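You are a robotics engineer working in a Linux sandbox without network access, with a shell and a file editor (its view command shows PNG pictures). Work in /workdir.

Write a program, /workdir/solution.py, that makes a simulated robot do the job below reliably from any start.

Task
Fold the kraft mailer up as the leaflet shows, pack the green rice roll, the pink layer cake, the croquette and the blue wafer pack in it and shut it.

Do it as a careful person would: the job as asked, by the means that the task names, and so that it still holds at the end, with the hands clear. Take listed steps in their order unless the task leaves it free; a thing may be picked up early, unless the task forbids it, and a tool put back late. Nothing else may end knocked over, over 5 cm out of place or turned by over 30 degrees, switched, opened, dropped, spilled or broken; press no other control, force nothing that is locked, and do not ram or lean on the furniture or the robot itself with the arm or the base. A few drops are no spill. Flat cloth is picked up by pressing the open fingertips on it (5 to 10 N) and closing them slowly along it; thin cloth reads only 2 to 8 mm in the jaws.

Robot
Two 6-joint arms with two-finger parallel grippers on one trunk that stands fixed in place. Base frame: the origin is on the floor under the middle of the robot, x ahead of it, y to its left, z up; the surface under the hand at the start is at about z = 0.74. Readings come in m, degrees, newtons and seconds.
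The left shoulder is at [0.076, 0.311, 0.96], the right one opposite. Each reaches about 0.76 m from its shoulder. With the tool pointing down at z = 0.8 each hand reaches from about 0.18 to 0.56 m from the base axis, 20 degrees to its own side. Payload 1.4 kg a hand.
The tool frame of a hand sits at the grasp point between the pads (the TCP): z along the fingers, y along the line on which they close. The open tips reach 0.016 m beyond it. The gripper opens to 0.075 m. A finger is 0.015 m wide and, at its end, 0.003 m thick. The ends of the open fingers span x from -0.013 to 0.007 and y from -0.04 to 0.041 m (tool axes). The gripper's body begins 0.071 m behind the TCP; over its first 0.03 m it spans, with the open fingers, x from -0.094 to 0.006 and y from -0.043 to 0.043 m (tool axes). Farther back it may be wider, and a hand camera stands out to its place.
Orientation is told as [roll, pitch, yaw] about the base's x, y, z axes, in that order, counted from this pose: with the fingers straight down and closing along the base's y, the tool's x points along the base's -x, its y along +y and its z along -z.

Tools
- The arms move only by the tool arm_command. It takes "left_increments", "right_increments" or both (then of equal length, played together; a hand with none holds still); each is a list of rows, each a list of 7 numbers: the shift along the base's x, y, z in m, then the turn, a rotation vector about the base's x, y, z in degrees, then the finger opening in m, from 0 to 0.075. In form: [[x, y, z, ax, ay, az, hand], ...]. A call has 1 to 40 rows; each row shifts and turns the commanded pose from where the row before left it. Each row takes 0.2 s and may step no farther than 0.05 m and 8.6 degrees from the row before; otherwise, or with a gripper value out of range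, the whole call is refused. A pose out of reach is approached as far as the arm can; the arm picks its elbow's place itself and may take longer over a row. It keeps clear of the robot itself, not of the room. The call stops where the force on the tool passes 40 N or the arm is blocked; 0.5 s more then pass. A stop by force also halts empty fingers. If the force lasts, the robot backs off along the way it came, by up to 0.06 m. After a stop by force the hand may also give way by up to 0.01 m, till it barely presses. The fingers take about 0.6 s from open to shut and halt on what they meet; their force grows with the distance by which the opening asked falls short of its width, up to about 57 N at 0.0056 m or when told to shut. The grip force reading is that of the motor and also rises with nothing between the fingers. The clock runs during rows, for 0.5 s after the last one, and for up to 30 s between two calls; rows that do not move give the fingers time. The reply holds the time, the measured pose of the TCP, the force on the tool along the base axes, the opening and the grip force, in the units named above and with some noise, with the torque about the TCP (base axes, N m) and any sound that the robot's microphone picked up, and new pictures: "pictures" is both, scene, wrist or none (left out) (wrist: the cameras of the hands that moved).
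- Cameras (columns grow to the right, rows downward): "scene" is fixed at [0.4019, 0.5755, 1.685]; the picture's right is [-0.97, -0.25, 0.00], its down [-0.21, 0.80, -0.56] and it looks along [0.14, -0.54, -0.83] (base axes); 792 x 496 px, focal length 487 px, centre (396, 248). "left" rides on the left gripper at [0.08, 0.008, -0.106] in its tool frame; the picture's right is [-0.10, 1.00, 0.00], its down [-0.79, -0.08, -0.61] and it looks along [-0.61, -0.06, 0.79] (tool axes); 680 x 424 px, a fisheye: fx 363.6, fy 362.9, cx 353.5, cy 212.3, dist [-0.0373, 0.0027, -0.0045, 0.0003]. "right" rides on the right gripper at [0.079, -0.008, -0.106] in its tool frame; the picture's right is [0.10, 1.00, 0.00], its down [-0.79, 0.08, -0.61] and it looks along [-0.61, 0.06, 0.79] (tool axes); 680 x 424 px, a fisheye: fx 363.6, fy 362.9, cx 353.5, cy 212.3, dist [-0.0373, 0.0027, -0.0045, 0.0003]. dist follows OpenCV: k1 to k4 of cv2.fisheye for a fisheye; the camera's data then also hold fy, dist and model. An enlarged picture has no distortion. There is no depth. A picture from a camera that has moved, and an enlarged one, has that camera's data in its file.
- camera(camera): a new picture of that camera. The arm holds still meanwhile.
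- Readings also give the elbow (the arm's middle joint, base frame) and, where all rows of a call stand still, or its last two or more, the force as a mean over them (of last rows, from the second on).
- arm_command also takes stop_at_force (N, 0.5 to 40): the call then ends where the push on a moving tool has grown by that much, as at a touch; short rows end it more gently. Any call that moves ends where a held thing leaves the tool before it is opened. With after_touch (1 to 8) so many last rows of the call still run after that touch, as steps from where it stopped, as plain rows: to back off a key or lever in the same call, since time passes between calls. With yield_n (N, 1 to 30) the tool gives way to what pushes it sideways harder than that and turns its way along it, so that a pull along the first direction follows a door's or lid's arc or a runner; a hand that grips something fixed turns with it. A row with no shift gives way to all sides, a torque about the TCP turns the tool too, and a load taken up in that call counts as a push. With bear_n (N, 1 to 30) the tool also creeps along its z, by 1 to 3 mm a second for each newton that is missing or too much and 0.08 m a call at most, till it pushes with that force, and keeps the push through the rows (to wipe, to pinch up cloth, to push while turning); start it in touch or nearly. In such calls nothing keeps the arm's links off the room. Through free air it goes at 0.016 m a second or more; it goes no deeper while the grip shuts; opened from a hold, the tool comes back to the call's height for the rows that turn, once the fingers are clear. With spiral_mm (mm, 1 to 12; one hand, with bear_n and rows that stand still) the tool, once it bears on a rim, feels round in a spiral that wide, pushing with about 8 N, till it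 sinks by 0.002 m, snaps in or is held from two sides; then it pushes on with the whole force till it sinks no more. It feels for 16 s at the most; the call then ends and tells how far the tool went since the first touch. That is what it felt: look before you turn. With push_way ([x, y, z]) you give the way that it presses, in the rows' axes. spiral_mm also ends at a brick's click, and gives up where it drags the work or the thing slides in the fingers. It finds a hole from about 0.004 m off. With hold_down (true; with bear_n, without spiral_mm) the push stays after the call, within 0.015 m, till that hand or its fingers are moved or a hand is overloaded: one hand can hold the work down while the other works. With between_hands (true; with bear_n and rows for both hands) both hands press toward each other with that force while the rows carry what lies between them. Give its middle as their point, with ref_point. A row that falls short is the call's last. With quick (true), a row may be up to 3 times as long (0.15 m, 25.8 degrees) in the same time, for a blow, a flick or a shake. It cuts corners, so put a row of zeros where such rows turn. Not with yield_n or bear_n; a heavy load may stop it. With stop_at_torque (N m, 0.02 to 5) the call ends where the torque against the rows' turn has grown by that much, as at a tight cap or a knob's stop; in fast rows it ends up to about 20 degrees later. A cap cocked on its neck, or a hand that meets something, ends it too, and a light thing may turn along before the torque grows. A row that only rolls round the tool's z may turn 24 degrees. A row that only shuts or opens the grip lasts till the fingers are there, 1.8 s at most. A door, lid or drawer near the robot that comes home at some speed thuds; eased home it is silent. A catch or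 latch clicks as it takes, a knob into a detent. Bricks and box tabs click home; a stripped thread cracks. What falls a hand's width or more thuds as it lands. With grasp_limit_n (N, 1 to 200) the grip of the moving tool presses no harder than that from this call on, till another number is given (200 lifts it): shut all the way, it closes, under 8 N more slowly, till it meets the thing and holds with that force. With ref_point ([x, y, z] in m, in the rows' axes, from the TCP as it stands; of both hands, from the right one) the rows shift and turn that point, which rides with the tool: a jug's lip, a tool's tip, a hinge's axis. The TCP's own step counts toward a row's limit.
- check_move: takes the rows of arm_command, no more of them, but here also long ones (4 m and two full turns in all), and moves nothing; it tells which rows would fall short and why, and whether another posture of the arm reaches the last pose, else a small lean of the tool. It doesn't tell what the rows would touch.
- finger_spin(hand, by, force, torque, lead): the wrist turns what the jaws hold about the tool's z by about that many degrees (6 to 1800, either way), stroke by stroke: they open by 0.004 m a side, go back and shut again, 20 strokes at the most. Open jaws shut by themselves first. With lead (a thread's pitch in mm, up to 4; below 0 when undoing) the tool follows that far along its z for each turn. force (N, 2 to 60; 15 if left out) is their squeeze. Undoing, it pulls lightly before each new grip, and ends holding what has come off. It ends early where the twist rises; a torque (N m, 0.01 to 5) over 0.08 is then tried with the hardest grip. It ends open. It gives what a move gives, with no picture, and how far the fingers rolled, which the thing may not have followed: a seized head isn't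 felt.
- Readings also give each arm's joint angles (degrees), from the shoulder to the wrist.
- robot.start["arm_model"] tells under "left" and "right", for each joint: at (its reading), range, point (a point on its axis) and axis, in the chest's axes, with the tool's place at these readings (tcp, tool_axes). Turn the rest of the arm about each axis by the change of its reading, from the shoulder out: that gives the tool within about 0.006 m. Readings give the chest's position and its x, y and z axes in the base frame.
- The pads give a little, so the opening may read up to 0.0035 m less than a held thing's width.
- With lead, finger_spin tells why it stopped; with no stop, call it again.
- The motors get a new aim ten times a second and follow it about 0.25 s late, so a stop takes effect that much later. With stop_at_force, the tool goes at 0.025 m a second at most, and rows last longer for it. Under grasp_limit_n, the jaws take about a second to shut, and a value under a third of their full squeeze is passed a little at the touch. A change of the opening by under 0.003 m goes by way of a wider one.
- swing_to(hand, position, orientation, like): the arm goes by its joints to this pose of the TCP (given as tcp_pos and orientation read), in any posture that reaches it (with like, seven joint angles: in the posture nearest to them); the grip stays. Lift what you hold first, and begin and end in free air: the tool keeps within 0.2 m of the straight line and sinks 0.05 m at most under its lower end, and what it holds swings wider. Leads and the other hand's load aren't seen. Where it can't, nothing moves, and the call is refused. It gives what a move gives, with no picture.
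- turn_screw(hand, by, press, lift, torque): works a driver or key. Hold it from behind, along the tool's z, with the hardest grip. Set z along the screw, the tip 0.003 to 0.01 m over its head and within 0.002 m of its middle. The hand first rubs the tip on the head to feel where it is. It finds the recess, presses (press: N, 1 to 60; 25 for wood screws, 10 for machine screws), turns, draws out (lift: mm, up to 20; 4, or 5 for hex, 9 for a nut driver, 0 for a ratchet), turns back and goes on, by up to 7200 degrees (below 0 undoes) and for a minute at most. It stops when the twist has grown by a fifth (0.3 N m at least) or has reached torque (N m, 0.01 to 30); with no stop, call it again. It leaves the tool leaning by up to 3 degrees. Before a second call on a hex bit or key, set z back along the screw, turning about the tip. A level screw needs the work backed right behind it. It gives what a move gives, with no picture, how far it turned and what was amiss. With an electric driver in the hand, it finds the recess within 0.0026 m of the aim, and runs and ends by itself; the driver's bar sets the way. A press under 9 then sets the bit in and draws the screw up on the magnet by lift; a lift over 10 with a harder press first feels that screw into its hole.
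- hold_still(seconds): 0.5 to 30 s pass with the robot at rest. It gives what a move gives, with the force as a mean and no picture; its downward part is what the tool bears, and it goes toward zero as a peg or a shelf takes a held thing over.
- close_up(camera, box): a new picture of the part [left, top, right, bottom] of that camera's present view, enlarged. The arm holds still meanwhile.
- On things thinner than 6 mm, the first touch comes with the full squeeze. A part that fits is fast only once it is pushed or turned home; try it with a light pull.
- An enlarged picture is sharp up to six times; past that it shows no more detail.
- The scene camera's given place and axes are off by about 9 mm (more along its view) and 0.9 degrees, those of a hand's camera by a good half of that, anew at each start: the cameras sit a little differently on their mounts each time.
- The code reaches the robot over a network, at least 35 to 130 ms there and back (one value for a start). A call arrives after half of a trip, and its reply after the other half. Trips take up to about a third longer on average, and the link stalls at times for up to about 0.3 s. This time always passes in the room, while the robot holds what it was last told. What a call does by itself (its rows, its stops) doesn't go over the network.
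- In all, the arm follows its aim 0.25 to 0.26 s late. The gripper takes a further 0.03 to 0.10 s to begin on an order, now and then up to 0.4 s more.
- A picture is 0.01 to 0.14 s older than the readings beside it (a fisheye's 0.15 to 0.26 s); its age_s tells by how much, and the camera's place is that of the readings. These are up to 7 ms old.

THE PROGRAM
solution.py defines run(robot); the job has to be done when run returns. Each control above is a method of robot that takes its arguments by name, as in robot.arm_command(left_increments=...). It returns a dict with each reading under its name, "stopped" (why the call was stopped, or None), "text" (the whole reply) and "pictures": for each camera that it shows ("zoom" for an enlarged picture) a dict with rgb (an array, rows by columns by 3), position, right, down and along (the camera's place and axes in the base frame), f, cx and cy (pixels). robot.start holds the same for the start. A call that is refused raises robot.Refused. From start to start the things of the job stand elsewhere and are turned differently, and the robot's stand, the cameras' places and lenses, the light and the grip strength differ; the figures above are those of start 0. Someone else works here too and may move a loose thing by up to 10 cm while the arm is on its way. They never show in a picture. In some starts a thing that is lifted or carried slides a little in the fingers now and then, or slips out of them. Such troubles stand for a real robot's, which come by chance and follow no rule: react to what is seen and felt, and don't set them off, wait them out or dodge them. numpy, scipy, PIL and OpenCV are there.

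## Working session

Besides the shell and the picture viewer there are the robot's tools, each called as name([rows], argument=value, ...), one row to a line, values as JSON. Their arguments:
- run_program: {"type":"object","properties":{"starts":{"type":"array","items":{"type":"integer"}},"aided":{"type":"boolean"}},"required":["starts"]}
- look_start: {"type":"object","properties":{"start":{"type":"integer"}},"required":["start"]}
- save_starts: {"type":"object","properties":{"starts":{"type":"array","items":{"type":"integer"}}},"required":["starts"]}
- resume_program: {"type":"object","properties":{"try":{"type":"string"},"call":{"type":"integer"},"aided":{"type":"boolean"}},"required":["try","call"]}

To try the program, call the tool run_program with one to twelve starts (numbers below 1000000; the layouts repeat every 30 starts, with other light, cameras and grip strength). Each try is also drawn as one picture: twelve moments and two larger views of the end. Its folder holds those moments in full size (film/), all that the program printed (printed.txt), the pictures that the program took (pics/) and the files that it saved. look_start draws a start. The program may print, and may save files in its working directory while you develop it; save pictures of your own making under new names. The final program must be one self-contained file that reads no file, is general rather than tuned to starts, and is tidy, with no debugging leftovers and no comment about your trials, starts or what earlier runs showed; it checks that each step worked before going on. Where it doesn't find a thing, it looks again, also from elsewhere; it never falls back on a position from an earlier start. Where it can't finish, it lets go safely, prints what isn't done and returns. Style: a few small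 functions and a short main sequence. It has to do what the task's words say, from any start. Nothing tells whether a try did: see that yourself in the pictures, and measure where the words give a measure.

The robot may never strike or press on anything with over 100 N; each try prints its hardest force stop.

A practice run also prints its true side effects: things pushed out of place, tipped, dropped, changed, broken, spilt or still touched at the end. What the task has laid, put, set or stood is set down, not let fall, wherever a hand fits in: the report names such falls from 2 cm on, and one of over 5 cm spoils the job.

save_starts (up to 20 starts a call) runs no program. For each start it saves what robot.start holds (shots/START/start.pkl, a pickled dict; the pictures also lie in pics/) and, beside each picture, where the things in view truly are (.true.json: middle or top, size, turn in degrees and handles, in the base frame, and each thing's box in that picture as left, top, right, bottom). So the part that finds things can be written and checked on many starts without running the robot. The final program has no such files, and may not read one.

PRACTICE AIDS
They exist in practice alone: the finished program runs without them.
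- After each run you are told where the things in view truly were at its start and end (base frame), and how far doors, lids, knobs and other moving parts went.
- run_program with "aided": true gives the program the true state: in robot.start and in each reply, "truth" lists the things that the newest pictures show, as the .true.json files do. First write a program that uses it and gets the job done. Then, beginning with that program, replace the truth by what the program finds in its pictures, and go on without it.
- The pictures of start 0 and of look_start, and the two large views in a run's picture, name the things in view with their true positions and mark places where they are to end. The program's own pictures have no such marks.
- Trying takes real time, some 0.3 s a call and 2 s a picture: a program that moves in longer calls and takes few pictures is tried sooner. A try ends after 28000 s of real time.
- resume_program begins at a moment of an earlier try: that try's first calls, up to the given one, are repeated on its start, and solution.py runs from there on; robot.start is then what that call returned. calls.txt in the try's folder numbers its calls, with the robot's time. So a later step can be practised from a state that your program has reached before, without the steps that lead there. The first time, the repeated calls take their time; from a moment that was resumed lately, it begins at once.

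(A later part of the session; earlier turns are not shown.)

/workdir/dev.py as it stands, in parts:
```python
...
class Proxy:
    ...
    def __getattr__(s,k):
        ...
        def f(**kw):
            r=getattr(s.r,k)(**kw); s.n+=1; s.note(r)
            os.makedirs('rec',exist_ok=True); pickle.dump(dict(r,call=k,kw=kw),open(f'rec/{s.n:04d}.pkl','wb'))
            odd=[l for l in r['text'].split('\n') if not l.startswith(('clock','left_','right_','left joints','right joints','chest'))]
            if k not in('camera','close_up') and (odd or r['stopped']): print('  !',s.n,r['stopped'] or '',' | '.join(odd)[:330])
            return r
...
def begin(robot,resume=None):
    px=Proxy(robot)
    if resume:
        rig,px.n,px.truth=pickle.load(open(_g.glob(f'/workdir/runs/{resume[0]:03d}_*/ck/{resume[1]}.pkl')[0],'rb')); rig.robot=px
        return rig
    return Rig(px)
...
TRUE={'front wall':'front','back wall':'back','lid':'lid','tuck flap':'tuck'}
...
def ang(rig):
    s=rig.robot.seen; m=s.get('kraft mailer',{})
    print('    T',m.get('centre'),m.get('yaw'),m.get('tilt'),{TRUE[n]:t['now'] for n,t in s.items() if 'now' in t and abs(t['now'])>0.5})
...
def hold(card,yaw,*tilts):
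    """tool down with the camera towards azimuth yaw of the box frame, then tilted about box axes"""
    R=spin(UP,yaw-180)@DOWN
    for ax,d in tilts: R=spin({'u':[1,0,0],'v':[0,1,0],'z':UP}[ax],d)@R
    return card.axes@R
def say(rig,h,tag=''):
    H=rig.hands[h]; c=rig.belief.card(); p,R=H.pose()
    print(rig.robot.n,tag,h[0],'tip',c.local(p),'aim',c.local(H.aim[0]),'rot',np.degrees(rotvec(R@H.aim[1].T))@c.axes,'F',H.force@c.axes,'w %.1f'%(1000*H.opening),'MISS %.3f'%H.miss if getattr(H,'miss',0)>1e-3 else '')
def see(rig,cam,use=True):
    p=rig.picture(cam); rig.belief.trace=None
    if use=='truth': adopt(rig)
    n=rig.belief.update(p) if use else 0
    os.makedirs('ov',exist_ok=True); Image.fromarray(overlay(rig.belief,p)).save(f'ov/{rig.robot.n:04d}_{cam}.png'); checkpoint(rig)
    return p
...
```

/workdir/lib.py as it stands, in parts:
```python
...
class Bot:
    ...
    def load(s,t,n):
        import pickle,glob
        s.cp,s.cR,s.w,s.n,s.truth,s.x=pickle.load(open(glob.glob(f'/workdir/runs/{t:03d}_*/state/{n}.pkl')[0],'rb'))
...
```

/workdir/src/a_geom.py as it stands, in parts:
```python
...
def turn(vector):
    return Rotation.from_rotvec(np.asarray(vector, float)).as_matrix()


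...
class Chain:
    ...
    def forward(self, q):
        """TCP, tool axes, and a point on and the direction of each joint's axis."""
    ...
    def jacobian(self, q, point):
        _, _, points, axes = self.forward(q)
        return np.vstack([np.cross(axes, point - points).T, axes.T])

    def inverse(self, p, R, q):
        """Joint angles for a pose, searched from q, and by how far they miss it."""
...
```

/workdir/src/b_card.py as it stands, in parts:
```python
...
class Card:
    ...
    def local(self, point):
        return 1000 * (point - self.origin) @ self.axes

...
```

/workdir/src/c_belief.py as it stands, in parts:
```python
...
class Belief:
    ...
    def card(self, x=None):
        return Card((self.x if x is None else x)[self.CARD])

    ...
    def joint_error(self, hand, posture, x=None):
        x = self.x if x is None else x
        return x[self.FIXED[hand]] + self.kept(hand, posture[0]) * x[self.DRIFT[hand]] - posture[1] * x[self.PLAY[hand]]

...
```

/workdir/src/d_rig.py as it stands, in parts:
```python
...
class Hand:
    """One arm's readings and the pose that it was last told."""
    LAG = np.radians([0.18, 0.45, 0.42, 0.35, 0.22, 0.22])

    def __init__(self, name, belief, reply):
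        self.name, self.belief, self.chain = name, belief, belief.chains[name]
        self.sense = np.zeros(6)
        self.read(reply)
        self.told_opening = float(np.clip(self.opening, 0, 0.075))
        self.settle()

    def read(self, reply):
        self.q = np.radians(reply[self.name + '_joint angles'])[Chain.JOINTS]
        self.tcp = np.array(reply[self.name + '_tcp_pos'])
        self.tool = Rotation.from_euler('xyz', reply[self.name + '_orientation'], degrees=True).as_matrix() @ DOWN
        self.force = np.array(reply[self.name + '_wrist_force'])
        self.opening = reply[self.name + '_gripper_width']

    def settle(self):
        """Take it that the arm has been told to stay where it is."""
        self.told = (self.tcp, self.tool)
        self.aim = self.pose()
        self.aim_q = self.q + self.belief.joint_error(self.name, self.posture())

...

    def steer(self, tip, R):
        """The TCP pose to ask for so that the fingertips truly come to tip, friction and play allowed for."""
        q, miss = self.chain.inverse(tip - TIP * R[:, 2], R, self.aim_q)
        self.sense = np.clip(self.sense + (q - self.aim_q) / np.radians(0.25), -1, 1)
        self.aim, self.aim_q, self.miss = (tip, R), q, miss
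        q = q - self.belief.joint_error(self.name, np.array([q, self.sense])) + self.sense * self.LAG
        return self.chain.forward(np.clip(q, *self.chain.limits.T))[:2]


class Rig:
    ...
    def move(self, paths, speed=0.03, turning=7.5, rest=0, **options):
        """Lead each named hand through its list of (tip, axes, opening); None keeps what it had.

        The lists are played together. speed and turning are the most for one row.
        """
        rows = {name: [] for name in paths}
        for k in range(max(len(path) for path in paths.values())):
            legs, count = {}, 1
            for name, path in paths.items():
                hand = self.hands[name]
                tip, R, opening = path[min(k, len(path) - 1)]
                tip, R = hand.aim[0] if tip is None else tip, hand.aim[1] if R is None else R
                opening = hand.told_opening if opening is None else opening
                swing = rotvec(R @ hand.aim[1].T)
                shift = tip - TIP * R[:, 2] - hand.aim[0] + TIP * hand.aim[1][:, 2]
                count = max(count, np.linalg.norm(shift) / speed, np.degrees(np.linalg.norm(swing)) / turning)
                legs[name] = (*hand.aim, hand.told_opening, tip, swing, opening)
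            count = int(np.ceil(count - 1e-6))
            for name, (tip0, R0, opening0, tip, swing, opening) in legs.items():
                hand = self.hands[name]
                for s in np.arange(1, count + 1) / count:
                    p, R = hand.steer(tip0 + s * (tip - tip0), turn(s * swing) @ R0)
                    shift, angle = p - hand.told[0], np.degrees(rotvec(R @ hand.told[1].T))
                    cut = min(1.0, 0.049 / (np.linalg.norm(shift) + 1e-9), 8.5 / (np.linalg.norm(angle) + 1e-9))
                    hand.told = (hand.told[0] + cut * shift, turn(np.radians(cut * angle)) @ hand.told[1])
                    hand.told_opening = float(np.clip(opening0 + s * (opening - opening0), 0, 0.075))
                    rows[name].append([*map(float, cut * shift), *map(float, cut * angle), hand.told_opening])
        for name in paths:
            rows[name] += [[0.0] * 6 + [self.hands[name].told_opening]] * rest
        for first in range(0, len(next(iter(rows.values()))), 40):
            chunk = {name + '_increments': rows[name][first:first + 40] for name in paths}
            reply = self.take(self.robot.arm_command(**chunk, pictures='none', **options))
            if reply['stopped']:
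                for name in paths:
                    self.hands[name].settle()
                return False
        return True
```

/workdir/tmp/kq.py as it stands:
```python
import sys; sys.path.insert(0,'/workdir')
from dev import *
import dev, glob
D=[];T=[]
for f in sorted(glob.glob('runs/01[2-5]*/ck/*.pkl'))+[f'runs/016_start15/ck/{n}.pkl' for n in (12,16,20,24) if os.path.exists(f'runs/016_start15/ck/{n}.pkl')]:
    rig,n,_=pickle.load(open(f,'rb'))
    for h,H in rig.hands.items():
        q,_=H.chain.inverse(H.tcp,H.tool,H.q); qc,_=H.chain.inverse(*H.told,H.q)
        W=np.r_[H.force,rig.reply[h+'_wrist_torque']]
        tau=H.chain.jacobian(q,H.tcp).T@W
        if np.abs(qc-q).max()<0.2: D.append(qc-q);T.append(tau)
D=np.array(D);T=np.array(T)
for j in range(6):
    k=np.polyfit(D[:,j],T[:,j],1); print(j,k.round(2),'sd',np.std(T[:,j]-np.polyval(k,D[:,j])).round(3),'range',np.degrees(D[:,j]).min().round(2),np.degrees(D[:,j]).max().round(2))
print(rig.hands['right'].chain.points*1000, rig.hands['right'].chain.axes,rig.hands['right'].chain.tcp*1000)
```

```bash
cd /workdir; cat >> tmp/kq.py <<'E'
np.set_printoptions(precision=2)
u=np.unique(np.c_[np.degrees(D),T].round(2),axis=0)
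print(u[np.argsort(u[:,3])])
E
python3 tmp/kq.py | tail -45
```

```text
 [-0.4   2.62  0.01 -2.13 -0.78 -0.52  0.28 -1.19  1.11  2.06  0.03  0.38]
 [-0.71 -0.65 -0.44 -2.12  0.89 -0.72  0.46  1.68  1.9   0.8  -0.43  0.24]
 [-0.4   2.31  0.11 -2.08 -0.71 -0.71 -0.16 -1.08  0.79  1.82  0.15  0.33]
 [-0.24 -0.26  1.48 -1.83  0.   -0.35  0.07 -2.28 -2.94 -2.74  0.04 -0.46]
 [ 0.13  0.87  0.7  -1.75 -0.32 -0.04  0.07 -1.89 -2.21 -1.15  0.1  -0.16]
 [-0.39 -0.48 -0.56 -1.54  1.09 -0.39  0.09  1.42  0.87  0.19 -0.34  0.13]
 [-0.65  1.16 -0.22 -1.5   0.21 -0.52  0.26 -0.19  1.55  1.19  0.09  0.18]
 [-0.27 -0.47 -0.07 -1.39  0.49 -0.46 -0.1   0.77  1.76  1.05 -0.07  0.2 ]
 [-0.21  2.63  0.11 -1.36 -1.23 -0.36  0.03 -2.08  0.11  1.34  0.25  0.27]
 [-0.31  1.81 -0.23 -1.33 -0.4  -0.55  0.3  -0.64  0.83  1.7  -0.01  0.29]
 [-0.59 -1.12 -0.42 -1.22  0.99 -0.7   0.37  1.18  0.99  0.34 -0.34  0.12]
 [-0.44  2.77 -0.11 -1.13 -1.79 -0.65  0.29 -2.39  0.08  1.34  0.22  0.25]
 [-0.25  2.17 -0.01 -1.12 -1.14 -0.55 -0.18 -1.29  0.58  1.72  0.22  0.32]
 [-0.37  0.18  0.92 -1.12 -0.33 -0.46  0.82 -2.39 -3.07 -2.83 -0.14 -0.34]
 [-0.23  0.93  0.01 -0.84 -0.4  -0.53 -0.08  0.22  1.38  1.36  0.07  0.21]
 [ 0.05  0.38  0.48 -0.66  0.06 -0.06 -0.19 -0.56 -0.58 -0.19  0.13 -0.09]
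 [ 0.2  -0.99  0.8  -0.56  0.18  0.09  0.24 -1.42 -3.19 -3.4  -0.05 -0.48]
 [ 0.15  0.52  0.18 -0.39  0.2  -0.38  0.35 -0.68 -1.6  -0.9  -0.13 -0.07]
 [ 0.02 -0.21  0.39 -0.18  0.04  0.09  0.18 -1.3  -2.43 -2.45  0.04 -0.45]
 [-0.37  1.17 -0.85 -0.12 -0.51 -0.22 -0.17 -0.05  0.78  0.78  0.18  0.09]
 [-0.26  0.68  0.06 -0.08 -0.29  0.24 -0.39 -0.91 -1.06 -0.45 -0.06  0.09]
 [ 0.14 -1.12 -0.2  -0.06 -0.29  0.03 -0.46  1.58  1.52  0.73  0.12  0.1 ]
 [-0.19 -0.43 -0.06 -0.03  0.24 -0.21  1.17  0.08 -1.72 -1.26 -0.62 -0.08]
 [-0.01 -0.16 -0.09  0.01 -0.01 -0.16  0.   -0.02  0.06  0.05  0.02  0.01]
 [-0.03 -0.15 -0.12  0.03 -0.01 -0.18 -0.01 -0.    0.13  0.1   0.03  0.01]
 [-0.03 -0.13 -0.14  0.03 -0.01 -0.18  0.02  0.1   0.08 -0.05 -0.05  0.01]
 [-0.03 -0.15 -0.12  0.03 -0.01 -0.18  0.2   0.28  0.36 -0.03 -0.11  0.04]
 [-0.01 -0.16 -0.11  0.03 -0.01 -0.16 -0.15 -0.08 -0.19 -0.08  0.13 -0.01]
 [-0.02 -0.11 -0.16  0.03 -0.01 -0.18  0.13  0.3   0.31 -0.06 -0.11  0.03]
 [-0.01 -0.16 -0.11  0.03 -0.01 -0.16  0.2   0.13 -0.1  -0.24 -0.11  0.02]
 [-0.01 -0.16 -0.11  0.03 -0.01 -0.16  0.06 -0.02  0.25  0.22 -0.02  0.  ]
 [-0.01 -0.17 -0.12  0.05 -0.01 -0.17  0.08 -0.11  0.07  0.17 -0.04  0.01]
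 [-0.01 -0.17 -0.12  0.05 -0.01 -0.17 -0.11  0.13 -0.11 -0.27  0.09  0.01]
 [-0.05 -0.17 -0.13  0.05 -0.01 -0.21  0.07  0.   -0.07 -0.08 -0.02 -0.  ]
 [-0.05 -0.16 -0.13  0.05 -0.01 -0.21  0.15  0.11  0.06 -0.1  -0.09  0.03]
 [-0.05 -0.17 -0.13  0.05 -0.01 -0.21  0.14  0.06  0.16  0.08 -0.08  0.01]
 [-0.01 -0.17 -0.14  0.07 -0.01 -0.17 -0.04  0.18 -0.13 -0.3   0.08 -0.03]
 [-0.01 -0.17 -0.14  0.07 -0.01 -0.17  0.22 -0.14 -0.35 -0.21 -0.13  0.02]
 [-0.03 -0.17 -0.15  0.08 -0.01 -0.19 -0.03  0.16  0.02 -0.15  0.01  0.02]
 [-0.03 -0.15 -0.17  0.08 -0.01 -0.18  0.25  0.23  0.5   0.2  -0.19  0.05]
 [-0.03 -0.17 -0.15  0.08 -0.01 -0.19  0.25 -0.05 -0.16 -0.05 -0.14  0.01]
 [ 0.12  0.71 -0.32  0.09  0.   -0.38  0.74 -0.59 -1.66 -1.28 -0.24 -0.12]
 [-0.39  1.54 -1.4   0.09 -0.36 -0.5   0.03  1.55  3.27  3.22 -0.13  0.53]
 [-0.   -0.09 -0.2   0.14  0.   -0.16 -0.1   0.03 -0.05 -0.08  0.07 -0.01]
 [-0.34  2.05 -0.83  5.13 -0.52 -0.63 -0.05 -1.26  0.17  1.28  0.02  0.32]]
```

```bash
cd /workdir; python3 - <<'E'
import re
s=open('src/d_rig.py').read()
s=s.replace("""    LAG = np.radians([0.18, 0.45, 0.42, 0.35, 0.22, 0.22])
""","""    LAG = np.radians([0.18, 0.45, 0.42, 0.35, 0.22, 0.22])
    STIFFNESS = np.array([80.0, 80.0, 80.0, 40.0, 12.0, 15.0])
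    push = np.zeros(3)
""")
s=s.replace("""    def steer(self, tip, R):
        \"\"\"The TCP pose to ask for so that the fingertips truly come to tip, friction and play allowed for.\"\"\"""","""    def steer(self, tip, R, push):
        \"\"\"The TCP pose to ask for so that the fingertips truly come to tip and push there with a force.\"\"\"""")
s=s.replace("""        self.aim, self.aim_q, self.miss = (tip, R), q, miss
        q = q - self.belief.joint_error(self.name, np.array([q, self.sense])) + self.sense * self.LAG
""","""        self.aim, self.aim_q, self.miss, self.push = (tip, R), q, miss, push
        lean = push @ self.chain.jacobian(q, tip)[:3] / self.STIFFNESS
        q = q - self.belief.joint_error(self.name, np.array([q, self.sense])) + self.sense * self.LAG + lean
""")
s=s.replace("""                tip, R, opening = path[min(k, len(path) - 1)]
""","""                tip, R, opening, push = (*path[min(k, len(path) - 1)], np.zeros(3))[:4]
""")
s=s.replace("""np.degrees(np.linalg.norm(swing)) / turning)
                legs[name] = (*hand.aim, hand.told_opening, tip, swing, opening)""","""np.degrees(np.linalg.norm(swing)) / turning,
                            np.linalg.norm(push - hand.push) / 5.0)
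                legs[name] = (*hand.aim, hand.told_opening, hand.push, tip, swing, opening, push)""")
s=s.replace("(tip0, R0, opening0, tip, swing, opening) in","(tip0, R0, opening0, push0, tip, swing, opening, push) in")
s=s.replace("turn(s * swing) @ R0)\n","turn(s * swing) @ R0, push0 + s * (push - push0))\n")
s=s.replace("if reply['stopped']:","if reply['stopped'] or 'out of reach' in reply['text']:")
s=s.replace("""        self.told = (self.tcp, self.tool)
""","""        self.told, self.push = (self.tcp, self.tool), np.zeros(3)
""")
open('src/d_rig.py','w').write(s)
E
cat > solution.py <<'E'
import sys
sys.path.insert(0,'/workdir')
from dev import *
def run(robot):
    rig=begin(robot,(15,9)); B=rig.belief.card(); h='right'
    rig.move({'left':[(B.at(-20,15,0),None,None,B.axes@[0,-3,-18])]}); say(rig,'left')
    def trial(az,tilt,w,F,u=40):
        def pose(vB,zB,f=(0,0,0)):
            R=hold(B,az,('u',tilt)); y=R[:,1]*np.sign(R[:,1]@B.axes[:,1])
            return B.at(u,vB,zB)+(y*w/2 if az==0 else 0)-0.0055*R[:,0],R,w,B.axes@f
        e=-120 if w else -122
        rig.move({h:[pose(-135,20),pose(-128,6),pose(-126,-1,(0,0,-2)),pose(e,-1,(0,4,-2)),pose(e,-1,(0,F,-2))]}); say(rig,h)
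        for z,fz in ((0,0),(2,2),(4,3),(7,4),(12,4)):
            rig.move({h:[pose(e,z,(0,F,fz))]}); say(rig,h)
            see(rig,h,False); ang(rig)
        rig.move({h:[pose(-135,20)]}); see(rig,h,False); ang(rig)
    trial(0,10,0.05,10)
    trial(0,12,0,10)
E
```

```text
(no output)
```

resume_program(try="015_start15", call=9, aided=true)

```text
start 15: the program ran to its end; ended at 28 s after 27 calls; force stops 0; side effects: order box is still touched; picture: runs/017_start15/film.png
truly, at the start (base frame, m): kraft mailer middle [0.432, 0.083, 0.741], turned -72.0 degrees; green rice roll middle [0.443, 0.393, 0.754], turned -84.0 degrees; kraft mailer inside top [0.436, 0.085, 0.742], turned -72.0 degrees; pink layer cake middle [0.523, 0.396, 0.754], turned -93.0 degrees; croquette middle [0.41, -0.343, 0.754], turned 159.0 degrees; blue wafer pack middle [0.385, -0.419, 0.753], turned 168.0 degrees; kraft mailer left outer wall middle [0.394, 0.2, 0.741], turned to -0.0 degrees (shut 90.0, open 0.0); kraft mailer left front ear middle [0.313, 0.166, 0.741], turned to -0.0 degrees (shut 90.0, open 0.0); kraft mailer left wall top middle [0.384, 0.232, 0.741], turned to 0.0 degrees (shut 90.0, open 0.0); kraft mailer left inner wall middle [0.374, 0.263, 0.741], turned to 0.0 degrees (shut 90.0, open 0.0); kraft mailer right front ear middle [0.384, -0.053, 0.741], turned to -0.0 degrees (shut 90.0, open 0.0); kraft mailer front wall middle [0.348, 0.056, 0.741], turned to 0.0 degrees (shut 90.0, open 0.0); kraft mailer left back ear middle [0.48, 0.22, 0.741], turned to 0.0 degrees (shut 90.0, open 0.0); kraft mailer back wall middle [0.517, 0.111, 0.741], turned to -0.0 degrees (shut 90.0, open 0.0); kraft mailer right wall top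 middle [0.48, -0.065, 0.741], turned to 0.0 degrees (shut 90.0, open 0.0); kraft mailer right inner wall middle [0.49, -0.096, 0.741], turned to 0.0 degrees (shut 90.0, open 0.0)
truly, at the end (base frame, m): kraft mailer middle [0.428, 0.083, 0.741], turned -72.0 degrees; green rice roll middle [0.443, 0.393, 0.754], turned -84.0 degrees; kraft mailer inside top [0.432, 0.084, 0.742], turned -72.0 degrees; pink layer cake middle [0.523, 0.396, 0.754], turned -93.0 degrees; kraft mailer back wall middle [0.513, 0.11, 0.741], turned to 0.0 degrees (shut 90.0, open 0.0); kraft mailer front wall middle [0.344, 0.056, 0.741], turned to 0.1 degrees (shut 90.0, open 0.0); kraft mailer right front ear middle [0.38, -0.054, 0.741], turned to 0.0 degrees (shut 90.0, open 0.0); kraft mailer left outer wall middle [0.39, 0.2, 0.741], turned to 0.1 degrees (shut 90.0, open 0.0); kraft mailer left back ear middle [0.476, 0.219, 0.741], turned to 0.0 degrees (shut 90.0, open 0.0); kraft mailer left wall top middle [0.38, 0.232, 0.741], turned to -0.0 degrees (shut 90.0, open 0.0); kraft mailer right outer wall middle [0.466, -0.034, 0.741], turned to 0.0 degrees (shut 90.0, open 0.0); kraft mailer left front ear middle [0.31, 0.165, 0.741], turned to -0.0 degrees (shut 90.0, open 0.0); kraft mailer right back ear middle [0.547, 0.0, 0.741], turned to 0.0 degrees (shut 90.0, open 0.0); kraft mailer lid middle [0.597, 0.137, 0.741], turned to -0.0 degrees (shut 90.0, open 0.0); kraft mailer left inner wall middle [0.37, 0.263, 0.741], turned to -0.0 degrees (shut 90.0, open 0.0); kraft mailer right wall top middle [0.476, -0.066, 0.741], turned to -0.0 degrees (shut 90.0, open 0.0)
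truly, parts that move: kraft mailer left outer wall turns from 90 (shut) to 0 (open) degrees: -0 at the start, -0 to 0.1 on the way, 0.1 at the end; kraft mailer left front ear turns from 90 (shut) to 0 (open) degrees: -0 at the start, -0 to -0 on the way, -0 at the end; kraft mailer left wall top turns from 90 (shut) to 0 (open) degrees: 0 at the start, 0 to 0 on the way, -0 at the end; kraft mailer left inner wall turns from 90 (shut) to 0 (open) degrees: 0 at the start, 0 to 0 on the way, -0 at the end; kraft mailer right front ear turns from 90 (shut) to 0 (open) degrees: -0 at the start, -0 to -0 on the way, 0 at the end; kraft mailer front wall turns from 90 (shut) to 0 (open) degrees: 0 at the start, 0 to 0.1 on the way, 0.1 at the end; kraft mailer left back ear turns from 90 (shut) to 0 (open) degrees: 0 at the start, 0 to 0 on the way, 0 at the end; kraft mailer back wall turns from 90 (shut) to 0 (open) degrees: -0 at the start, -0 to -0 on the way, 0 at the end
10  l tip [-20.8  13.2  -5.3] aim [-20.  15.   0.] rot [-0.5 -0.1 -0.2] F [ 1.3  4.4 12. ] w 75.0 
11  r tip [ 40.8 -62.1  18.1] aim [ 34.5 -95.4   3.3] rot [ 5.8 -0.6 -0.6] F [ 2.3 -3.8  0. ] w 49.6 
12  r tip [ 37.9 -55.8  25.9] aim [ 34.5 -95.4   4.3] rot [ 7.2 -0.5 -0.6] F [-5.9  5.7 -3. ] w 49.6 
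    T [0.432, 0.083, 0.741] -72.0 0 {}
14  r tip [ 39.6 -55.   29.1] aim [ 34.5 -95.4   6.3] rot [ 7.4 -0.7 -0.8] F [-1.8  1.7 -2.7] w 49.6 
    T [0.432, 0.083, 0.741] -72.0 0 {}
16  r tip [ 41.5 -56.   29.5] aim [ 34.5 -95.4   8.3] rot [ 7.2 -1.  -0.7] F [-3.6  4.1 -3.5] w 49.6 
    T [0.431, 0.083, 0.741] -72.0 0 {}
  ! 18  right hand out of reach, approached as far as the arm can: row 1 (row 1: the arm would meet the other arm; short by 0.006 m and 1.0 degrees)
18  r tip [ 41.7 -56.2  29.4] aim [ 41.7 -56.2  29.4] rot [0. 0. 0.] F [-2.3  1.8 -3.2] w 49.6 
    T [0.431, 0.083, 0.741] -72.0 0 {}
  ! 20  right hand out of reach, approached as far as the arm can: row 1 (row 1: the arm would meet the other arm; short by 0.012 m and 1.0 degrees)
20  r tip [ 46.4 -54.4  29.1] aim [ 46.4 -54.4  29.1] rot [0. 0. 0.] F [-2.7  1.6 -4.1] w 49.6 
    T [0.431, 0.083, 0.741] -72.0 0 {}
    T [0.428, 0.083, 0.741] -72.0 0 {}
24  r tip [ 33.5 -78.3  30. ] aim [  34.5 -122.    -1. ] rot [ 8.7  0.1 -0.8] F [ 2.8 -2.4  1.8] w 0.0 
25  r tip [ 32.7 -74.1  36.5] aim [  34.5 -122.     0. ] rot [ 9.7  0.2 -0.8] F [ 4.6 -4.   1.1] w 0.0 
    T [0.428, 0.083, 0.741] -72.0 0 {}
27  r tip [ 30.1 -68.3  49.1] aim [  34.5 -122.     2. ] rot [11.2  0.7 -0.9] F [-1.8  2.6 -1.9] w 0.0 
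    T [0.428, 0.083, 0.741] -72.0 0 {}
29  r tip [ 30.2 -65.6  55.5] aim [  34.5 -122.     4. ] rot [11.9  0.9 -1. ] F [-1.8  2.   1.8] w 0.0 
    T [0.428, 0.083, 0.741] -72.0 0 {}
31  r tip [ 30.7 -64.8  58.8] aim [  34.5 -122.     7. ] rot [11.9  0.9 -1.2] F [ 1.1 -0.6 -1.3] w 0.0 
    T [0.428, 0.083, 0.741] -72.0 0 {}
  ! 33  right hand out of reach, approached as far as the arm can: row 1 (row 1: the arm would meet the other arm; short by 0.005 m and 0.0 degrees)
33  r tip [ 30.7 -64.8  58.8] aim [ 30.7 -64.8  58.8] rot [0. 0. 0.] F [ 0.   0.  -1.8] w 0.0 
    T [0.428, 0.083, 0.741] -72.0 0 {}
    T [0.428, 0.083, 0.741] -72.0 0 {}
```

```bash
cd /workdir; cat >> dev.py <<'E'
def line(rig,h,*names,tag=''):
    H=rig.hands[h]; c=rig.belief.card(); p,R=H.pose(); s=rig.robot.seen; inv={v:k for k,v in TRUE.items()}; m=s.get('kraft mailer',{})
    print(rig.robot.n,tag,c.local(p),'F',(H.force@c.axes).round(),[s.get(inv[n],{}).get('now') for n in names],m.get('centre'),m.get('yaw'))
E
cat > solution.py <<'E'
import sys
sys.path.insert(0,'/workdir')
from dev import *
def run(robot):
    rig=begin(robot,(15,9)); B=rig.belief.card(); h='right'
    rig.move({'left':[(B.at(-20,15,15),None,None),(B.at(-10,45,15),hold(B,-90,('u',-15)),None),(B.at(-10,45,3),None,None),(B.at(-10,45,-35),None,None)]}); say(rig,'left')
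    def trial(az,tilt,w,over,u=35):
        def pose(vB,zB):
            R=hold(B,az,('u',tilt)); y=R[:,1]*np.sign(R[:,1]@B.axes[:,1])
            return B.at(u,vB,zB)+(y*w/2 if az==0 else 0)-0.0055*R[:,0],R,w
        rig.move({h:[pose(-135,20),pose(-130,6),pose(-128,-4),pose(-119+over,-3)]})
        for z in (6,12,16,20,24,28,34):
            rig.move({h:[pose(-119+over,z)]}); see(rig,h,False); line(rig,h,'front',tag=z)
            if B.local(rig.hands[h].pose()[0])[1]-w*500>-100: break
        rig.move({h:[pose(-145,25)]}); see(rig,h,False); line(rig,h,'front',tag='off')
    trial(0,18,0,35)
    trial(0,22,0,35)
    trial(0,18,0.05,35)
E
```

```text
(no output)
```

resume_program(try="015_start15", call=9, aided=true)

```text
start 15: the program ran to its end; ended at 23 s after 16 calls; force stops 1, the hardest at 40 N; side effects: none; picture: runs/018_start15/film.png
truly, at the start (base frame, m): kraft mailer middle [0.432, 0.083, 0.741], turned -72.0 degrees; green rice roll middle [0.443, 0.393, 0.754], turned -84.0 degrees; kraft mailer inside top [0.436, 0.085, 0.742], turned -72.0 degrees; pink layer cake middle [0.523, 0.396, 0.754], turned -93.0 degrees; croquette middle [0.41, -0.343, 0.754], turned 159.0 degrees; blue wafer pack middle [0.385, -0.419, 0.753], turned 168.0 degrees; kraft mailer left outer wall middle [0.394, 0.2, 0.741], turned to -0.0 degrees (shut 90.0, open 0.0); kraft mailer left front ear middle [0.313, 0.166, 0.741], turned to -0.0 degrees (shut 90.0, open 0.0); kraft mailer left wall top middle [0.384, 0.232, 0.741], turned to 0.0 degrees (shut 90.0, open 0.0); kraft mailer left inner wall middle [0.374, 0.263, 0.741], turned to 0.0 degrees (shut 90.0, open 0.0); kraft mailer right front ear middle [0.384, -0.053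, 0.741], turned to -0.0 degrees (shut 90.0, open 0.0); kraft mailer front wall middle [0.348, 0.056, 0.741], turned to 0.0 degrees (shut 90.0, open 0.0); kraft mailer left back ear middle [0.48, 0.22, 0.741], turned to 0.0 degrees (shut 90.0, open 0.0); kraft mailer back wall middle [0.517, 0.111, 0.741], turned to -0.0 degrees (shut 90.0, open 0.0); kraft mailer right wall top middle [0.48, -0.065, 0.741], turned to 0.0 degrees (shut 90.0, open 0.0); kraft mailer right inner wall middle [0.49, -0.096, 0.741], turned to 0.0 degrees (shut 90.0, open 0.0)
truly, at the end (base frame, m): kraft mailer middle [0.459, 0.089, 0.741], turned -72.0 degrees; green rice roll middle [0.443, 0.393, 0.754], turned -84.0 degrees; kraft mailer inside top [0.463, 0.09, 0.742], turned -72.0 degrees; pink layer cake middle [0.523, 0.396, 0.754], turned -93.0 degrees; kraft mailer back wall middle [0.544, 0.117, 0.741], turned to -0.0 degrees (shut 90.0, open 0.0); kraft mailer front wall middle [0.375, 0.062, 0.741], turned to -0.0 degrees (shut 90.0, open 0.0); kraft mailer right back ear middle [0.578, 0.007, 0.741], turned to 0.0 degrees (shut 90.0, open 0.0); kraft mailer right front ear middle [0.412, -0.048, 0.741], turned to 0.0 degrees (shut 90.0, open 0.0); kraft mailer left back ear middle [0.507, 0.226, 0.741], turned to 0.1 degrees (shut 90.0, open 0.0); kraft mailer lid middle [0.627, 0.144, 0.741], turned to 0.0 degrees (shut 90.0, open 0.0); kraft mailer right outer wall middle [0.497, -0.028, 0.741], turned to -0.0 degrees (shut 90.0, open 0.0); kraft mailer left outer wall middle [0.421, 0.206, 0.741], turned to -0.0 degrees (shut 90.0, open 0.0); kraft mailer left front ear middle [0.34, 0.171, 0.741], turned to 0.0 degrees (shut 90.0, open 0.0); kraft mailer right wall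 top middle [0.508, -0.06, 0.741], turned to 0.0 degrees (shut 90.0, open 0.0); kraft mailer left wall top middle [0.411, 0.238, 0.741], turned to 0.0 degrees (shut 90.0, open 0.0); kraft mailer right lid wing middle [0.662, 0.043, 0.741], turned to 0.1 degrees (shut 90.0, open 0.0)
truly, parts that move: kraft mailer left outer wall turns from 90 (shut) to 0 (open) degrees: -0 at the start, -0 to -0 on the way, -0 at the end; kraft mailer left front ear turns from 90 (shut) to 0 (open) degrees: -0 at the start, -0 to -0 on the way, 0 at the end; kraft mailer left wall top turns from 90 (shut) to 0 (open) degrees: 0 at the start, 0 to 0 on the way, 0 at the end; kraft mailer left inner wall turns from 90 (shut) to 0 (open) degrees: 0 at the start, 0 to 0 on the way, 0 at the end; kraft mailer right front ear turns from 90 (shut) to 0 (open) degrees: -0 at the start, -0 to -0 on the way, 0 at the end; kraft mailer front wall turns from 90 (shut) to 0 (open) degrees: 0 at the start, 0 to 0 on the way, -0 at the end; kraft mailer left back ear turns from 90 (shut) to 0 (open) degrees: 0 at the start, 0 to 0.1 on the way, 0.1 at the end; kraft mailer back wall turns from 90 (shut) to 0 (open) degrees: -0 at the start, -0 to -0 on the way, -0 at the end
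  ! 10 stopped in row 7 (left hand): the force on the tool passed its limit at 40 N (the readings are from after the stop); the commanded pose is now the measured one stops so far: 1, the hardest at 40 N | stopped in row 7 (left hand): the force on the tool passed its limit at 40 N (the readings are from after the stop); the commanded pose is now the measured one
10  l tip [11.4 72.9 19.1] aim [11.4 72.9 19.1] rot [0. 0. 0.] F [-1.5 -3.5 -0.2] w 75.1 MISS 0.001
  ! 11  stops so far: 1, the hardest at 40 N
  ! 12  stops so far: 1, the hardest at 40 N
13 6 [ 29.4 -83.3   8.5] F [ 3. -4. -1.] [-0.0] [0.447, 0.081, 0.741] -71.0
  ! 14  stops so far: 1, the hardest at 40 N
15 off [  28.6 -142.9   28.4] F [-3.  3. -0.] [-0.0] [0.447, 0.081, 0.741] -71.0
  ! 16  stops so far: 1, the hardest at 40 N
  ! 17  stops so far: 1, the hardest at 40 N
18 6 [ 28.7 -82.9   8.7] F [-0. -1. -2.] [-0.0] [0.458, 0.085, 0.741] -71.0
  ! 19  stops so far: 1, the hardest at 40 N
20 off [  30.  -143.2   28.6] F [-5.  3. -2.] [-0.0] [0.458, 0.085, 0.741] -71.0
  ! 21  the right forearm leant on something, up to 8 N | stops so far: 1, the hardest at 40 N
  ! 22  right hand out of reach, approached as far as the arm can: row 1 (row 1: the arm would meet the other arm; short by 0.005 m and 0.0 degrees) | stops so far: 1, the hardest at 40 N
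23 6 [ 33.  -68.8   6.3] F [-1. -0. -2.] [-0.0] [0.459, 0.089, 0.741] -72.0
  ! 24  stops so far: 1, the hardest at 40 N
25 off [  24.  -107.8   45.1] F [-3.  3. -2.] [-0.0] [0.459, 0.089, 0.741] -72.0
```

View /workdir/runs/018_start15/film.png

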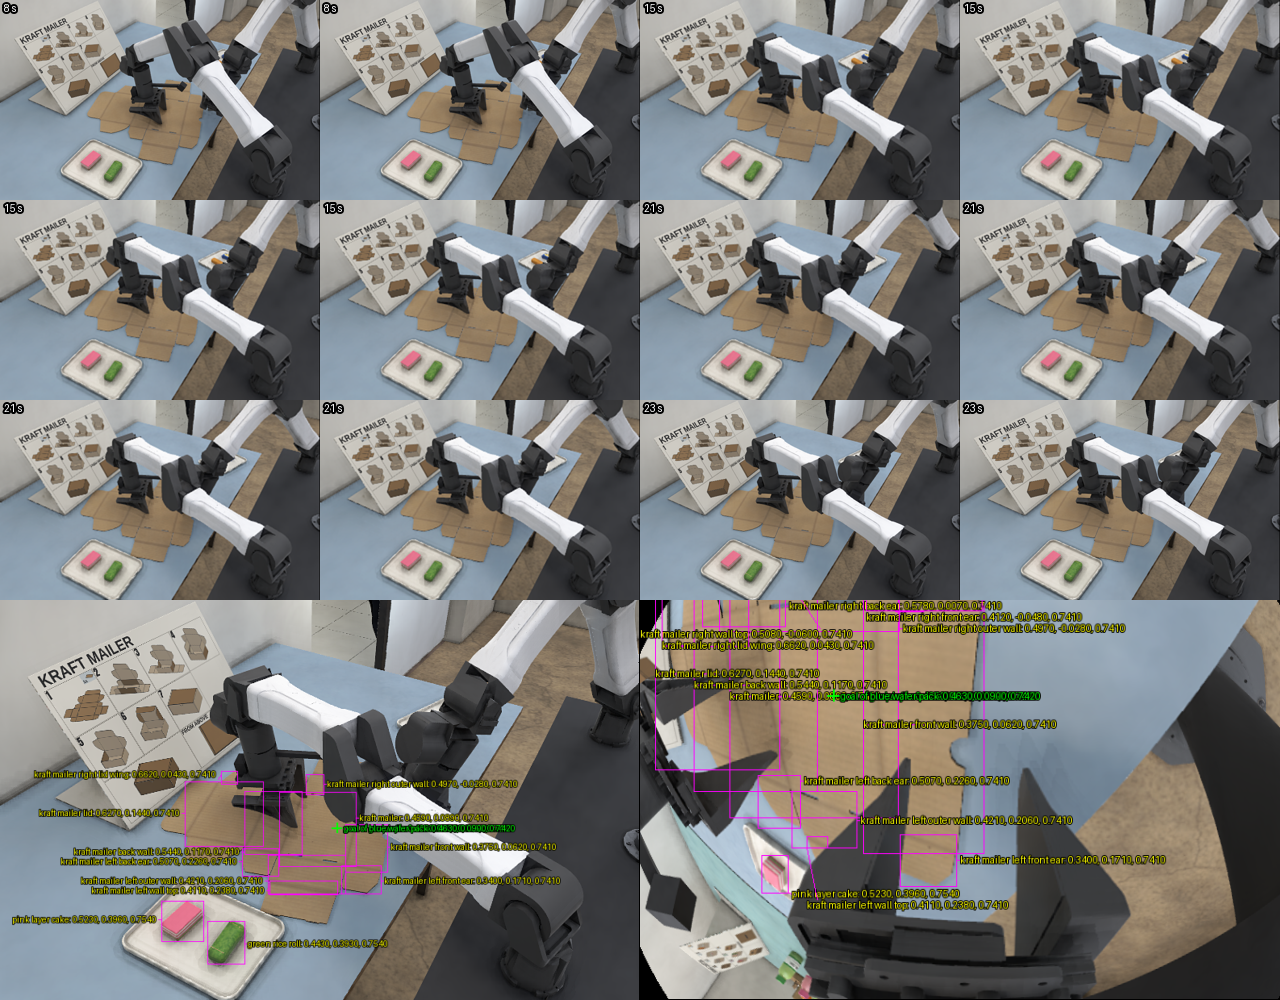

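```bash
cd /workdir; cat >> dev.py <<'E'
def reach(rig,h,tip,R):
    H=rig.hands[h]; q,m=H.chain.inverse(tip-TIP*R[:,2],R,H.aim_q); _,_,P,_=H.chain.forward(q)
    return 'miss %.3f q %s wrist-dist %.3f'%(m,np.degrees(q).round(),np.linalg.norm(P[3]-P[1]))
E
cat > tmp/r.py <<'E'
import sys; sys.path.insert(0,'/workdir')
from dev import *
rig,_,_=pickle.load(open('runs/015_start15/ck/9.pkl','rb')); B=rig.belief.card()
c=rig.hands['right'].chain; print(np.degrees(c.limits).T, np.linalg.norm(c.points[2]-c.points[1]),np.linalg.norm(c.points[3]-c.points[2]))
for az in (-90,0):
  for t in [(('v',18),),(('v',18),('u',15))]:
    print(az,t,reach(rig,'right',B.at(218,-10,0),hold(B,az,*t)))
print(reach(rig,'left',B.at(-10,45,0),hold(B,-90,('u',-15))))
print(reach(rig,'left',B.at(-20,15,0),hold(B,-90,('u',-10))))
print(reach(rig,'left',B.at(0,0,0),hold(B,-90,('u',10))))
E
python3 tmp/r.py
```

```text
[[-148.  -88.    2.  -88.    2. -118.]
 [ 173.  118.  175.   88.  178.  118.]] 0.2640248094403252 0.252167285744999
-90 (('v', 18),) miss 0.000 q [15. 68. 53. 60. 72. -3.] wrist-dist 0.486
-90 (('v', 18), ('u', 15)) miss 0.000 q [15. 51. 84. 30. 71. -3.] wrist-dist 0.421
0 (('v', 18),) miss 0.000 q [ 20.  54.  76.  49.  72. -88.] wrist-dist 0.441
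0 (('v', 18), ('u', 15)) miss 0.000 q [ 20.  43. 101.  20.  73. -87.] wrist-dist 0.373
miss 0.009 q [19. 88. 14. 88. 81. 36.] wrist-dist 0.516
miss 0.000 q [21. 64. 62. 63. 84. 38.] wrist-dist 0.472
miss 0.000 q [29. 48. 89. 37. 97. 47.] wrist-dist 0.410
```

```bash
cd /workdir; sed -i "s/startswith(('clock',/startswith(('stops so far','clock',/" dev.py; cat > solution.py <<'E'
import sys
sys.path.insert(0,'/workdir')
from dev import *
def run(robot):
    rig=begin(robot,(15,9)); B=rig.belief.card(); h='right'
    rig.move({'left':[(B.at(-20,15,20),None,None),(B.at(20,-10,20),hold(B,-90,('u',10),('v',-10)),None),(B.at(20,-10,3),None,None)],h:[(B.at(150,-100,60),None,None)]})
    rig.move({'left':[(B.at(20,-10,-28),None,None)]},speed=0.008); say(rig,'left')
    def trial(az,tilt,w,over,v=-10):
        def pose(u,z):
            R=hold(B,az,('v',tilt),('u',8)); y=R[:,1]*np.sign(R[:,1]@B.axes[:,0])
            return B.at(u,v,z)-(y*w/2 if az else 0)-0.0055*R[:,0],R,w
        print(az,tilt,w,over)
        rig.move({h:[pose(235,30),pose(230,6),pose(228,-4),pose(218-over,-3)]})
        for z in (-3,6,12,16,20,26,34):
            rig.move({h:[pose(218-over,z)]}); see(rig,h,False); line(rig,h,'outer R','top R','inner R',tag=z)
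            if B.local(rig.hands[h].pose()[0])[0]+w*500<200: break
        rig.move({h:[pose(250,30)]}); see(rig,h,False); line(rig,h,'outer R','top R','inner R',tag='off')
    trial(-90,18,0,25)
    trial(-90,18,0.05,25)
E
```

```text
(no output)
```

resume_program(try="015_start15", call=9, aided=true)

```text
start 15: the program ran to its end; ended at 23 s after 12 calls; force stops 0; side effects: order box is still touched; picture: runs/019_start15/film.png
truly, at the start (base frame, m): kraft mailer middle [0.432, 0.083, 0.741], turned -72.0 degrees; green rice roll middle [0.443, 0.393, 0.754], turned -84.0 degrees; kraft mailer inside top [0.436, 0.085, 0.742], turned -72.0 degrees; pink layer cake middle [0.523, 0.396, 0.754], turned -93.0 degrees; croquette middle [0.41, -0.343, 0.754], turned 159.0 degrees; blue wafer pack middle [0.385, -0.419, 0.753], turned 168.0 degrees; kraft mailer left outer wall middle [0.394, 0.2, 0.741], turned to -0.0 degrees (shut 90.0, open 0.0); kraft mailer left front ear middle [0.313, 0.166, 0.741], turned to -0.0 degrees (shut 90.0, open 0.0); kraft mailer left wall top middle [0.384, 0.232, 0.741], turned to 0.0 degrees (shut 90.0, open 0.0); kraft mailer left inner wall middle [0.374, 0.263, 0.741], turned to 0.0 degrees (shut 90.0, open 0.0); kraft mailer right front ear middle [0.384, -0.053, 0.741], turned to -0.0 degrees (shut 90.0, open 0.0); kraft mailer front wall middle [0.348, 0.056, 0.741], turned to 0.0 degrees (shut 90.0, open 0.0); kraft mailer left back ear middle [0.48, 0.22, 0.741], turned to 0.0 degrees (shut 90.0, open 0.0); kraft mailer back wall middle [0.517, 0.111, 0.741], turned to -0.0 degrees (shut 90.0, open 0.0); kraft mailer right wall top middle [0.48, -0.065, 0.741], turned to 0.0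 degrees (shut 90.0, open 0.0); kraft mailer right inner wall middle [0.49, -0.096, 0.741], turned to 0.0 degrees (shut 90.0, open 0.0)
truly, at the end (base frame, m): kraft mailer middle [0.432, 0.083, 0.741], turned -72.0 degrees; green rice roll middle [0.443, 0.393, 0.754], turned -84.0 degrees; kraft mailer inside top [0.436, 0.085, 0.742], turned -72.0 degrees; pink layer cake middle [0.523, 0.396, 0.754], turned -93.0 degrees; croquette middle [0.41, -0.343, 0.754], turned 159.0 degrees; kraft mailer right inner wall middle [0.491, -0.097, 0.741], turned to -0.0 degrees (shut 90.0, open 0.0); kraft mailer front wall middle [0.348, 0.056, 0.741], turned to 0.0 degrees (shut 90.0, open 0.0); kraft mailer right wall top middle [0.48, -0.065, 0.741], turned to -0.0 degrees (shut 90.0, open 0.0); kraft mailer back wall middle [0.517, 0.111, 0.741], turned to 0.0 degrees (shut 90.0, open 0.0); kraft mailer right outer wall middle [0.47, -0.034, 0.741], turned to 0.0 degrees (shut 90.0, open 0.0); kraft mailer right front ear middle [0.385, -0.053, 0.741], turned to 0.0 degrees (shut 90.0, open 0.0); kraft mailer left outer wall middle [0.394, 0.2, 0.741], turned to 0.0 degrees (shut 90.0, open 0.0); kraft mailer right back ear middle [0.551, 0.001, 0.741], turned to 0.0 degrees (shut 90.0, open 0.0); kraft mailer left front ear middle [0.313, 0.166, 0.741], turned to 0.0 degrees (shut 90.0, open 0.0); kraft mailer left back ear middle [0.48, 0.22, 0.741], turned to 0.0 degrees (shut 90.0, open 0.0); kraft mailer left wall top middle [0.384, 0.232, 0.741], turned to -0.0 degrees (shut 90.0, open 0.0)
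truly, parts that move: kraft mailer left outer wall turns from 90 (shut) to 0 (open) degrees: -0 at the start, -0 to -0 on the way, 0 at the end; kraft mailer left front ear turns from 90 (shut) to 0 (open) degrees: -0 at the start, -0 to -0 on the way, 0 at the end; kraft mailer left wall top turns from 90 (shut) to 0 (open) degrees: 0 at the start, 0 to 0 on the way, -0 at the end; kraft mailer left inner wall turns from 90 (shut) to 0 (open) degrees: 0 at the start, 0 to 0 on the way, 0 at the end; kraft mailer right front ear turns from 90 (shut) to 0 (open) degrees: -0 at the start, -0 to -0 on the way, 0 at the end; kraft mailer front wall turns from 90 (shut) to 0 (open) degrees: 0 at the start, 0 to 0 on the way, 0 at the end; kraft mailer left back ear turns from 90 (shut) to 0 (open) degrees: 0 at the start, 0 to 0 on the way, 0 at the end; kraft mailer back wall turns from 90 (shut) to 0 (open) degrees: -0 at the start, -0 to -0 on the way, 0 at the end
11  l tip [ 17.9 -11.4   5.6] aim [ 20. -10. -28.] rot [-0.4  0.3  0.2] F [-4.8 -5.1 20.4] w 75.1 
-90 18 0 25
14 -3 [192.3  -7.3  -4.8] F [ 0.  3. -1.] [0.0, -0.0, -0.0] [0.432, 0.083, 0.741] -72.0
16 off [250.2  -5.5  31.4] F [ -3. -10.  -0.] [0.0, -0.0, -0.0] [0.432, 0.083, 0.741] -72.0
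-90 18 0.05 25
19 -3 [168.4  -7.5   4.7] F [-0.  3. -1.] [0.0, -0.0, -0.0] [0.432, 0.083, 0.741] -72.0
21 off [225.9  -7.1  38.5] F [-1. -1. -2.] [0.0, -0.0, -0.0] [0.432, 0.083, 0.741] -72.0
```

```bash
cd /workdir; cat > solution.py <<'E'
import sys
sys.path.insert(0,'/workdir')
from dev import *
def run(robot):
    rig=begin(robot,(15,9)); B=rig.belief.card(); h='right'
    rig.move({'left':[(B.at(-20,15,20),None,None),(B.at(20,-10,20),hold(B,-90,('u',10),('v',-10)),None),(B.at(20,-10,8),None,None)],h:[(B.at(150,-100,60),None,None)]})
    rig.move({'left':[(B.at(20,-10,-20),None,None)]},speed=0.008); say(rig,'left')
    def trial(az,tilt,w,over,v=-10):
        def pose(u,z):
            R=hold(B,az,('v',tilt),('u',8)); y=R[:,1]*np.sign(R[:,1]@B.axes[:,0])
            return B.at(u,v,z)-(y*w/2 if az else 0)-0.0055*R[:,0],R,w
        print(az,tilt,w,over)
        rig.move({h:[pose(230,40)]}); see(rig,h)
        rig.move({h:[pose(230,6),pose(230,-12)]}); say(rig,h)
        z0=B.local(rig.hands[h].pose()[0])[2]-w*500*np.sin(np.radians(tilt))+1; print('z0',z0)
        rig.move({h:[pose(228,z0-4),pose(218-over,z0-3)]})
        for z in (-3,6,12,16,20,26,34):
            rig.move({h:[pose(218-over,z0+z)]}); see(rig,h,False); line(rig,h,'outer R','top R','inner R',tag=z)
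            if B.local(rig.hands[h].pose()[0])[0]+w*500<200: break
        rig.move({h:[pose(250,30)]}); see(rig,h,False); line(rig,h,'outer R','top R','inner R',tag='off')
    trial(-90,18,0,25)
    trial(-90,18,0.05,25)
E
```

```text
(no output)
```

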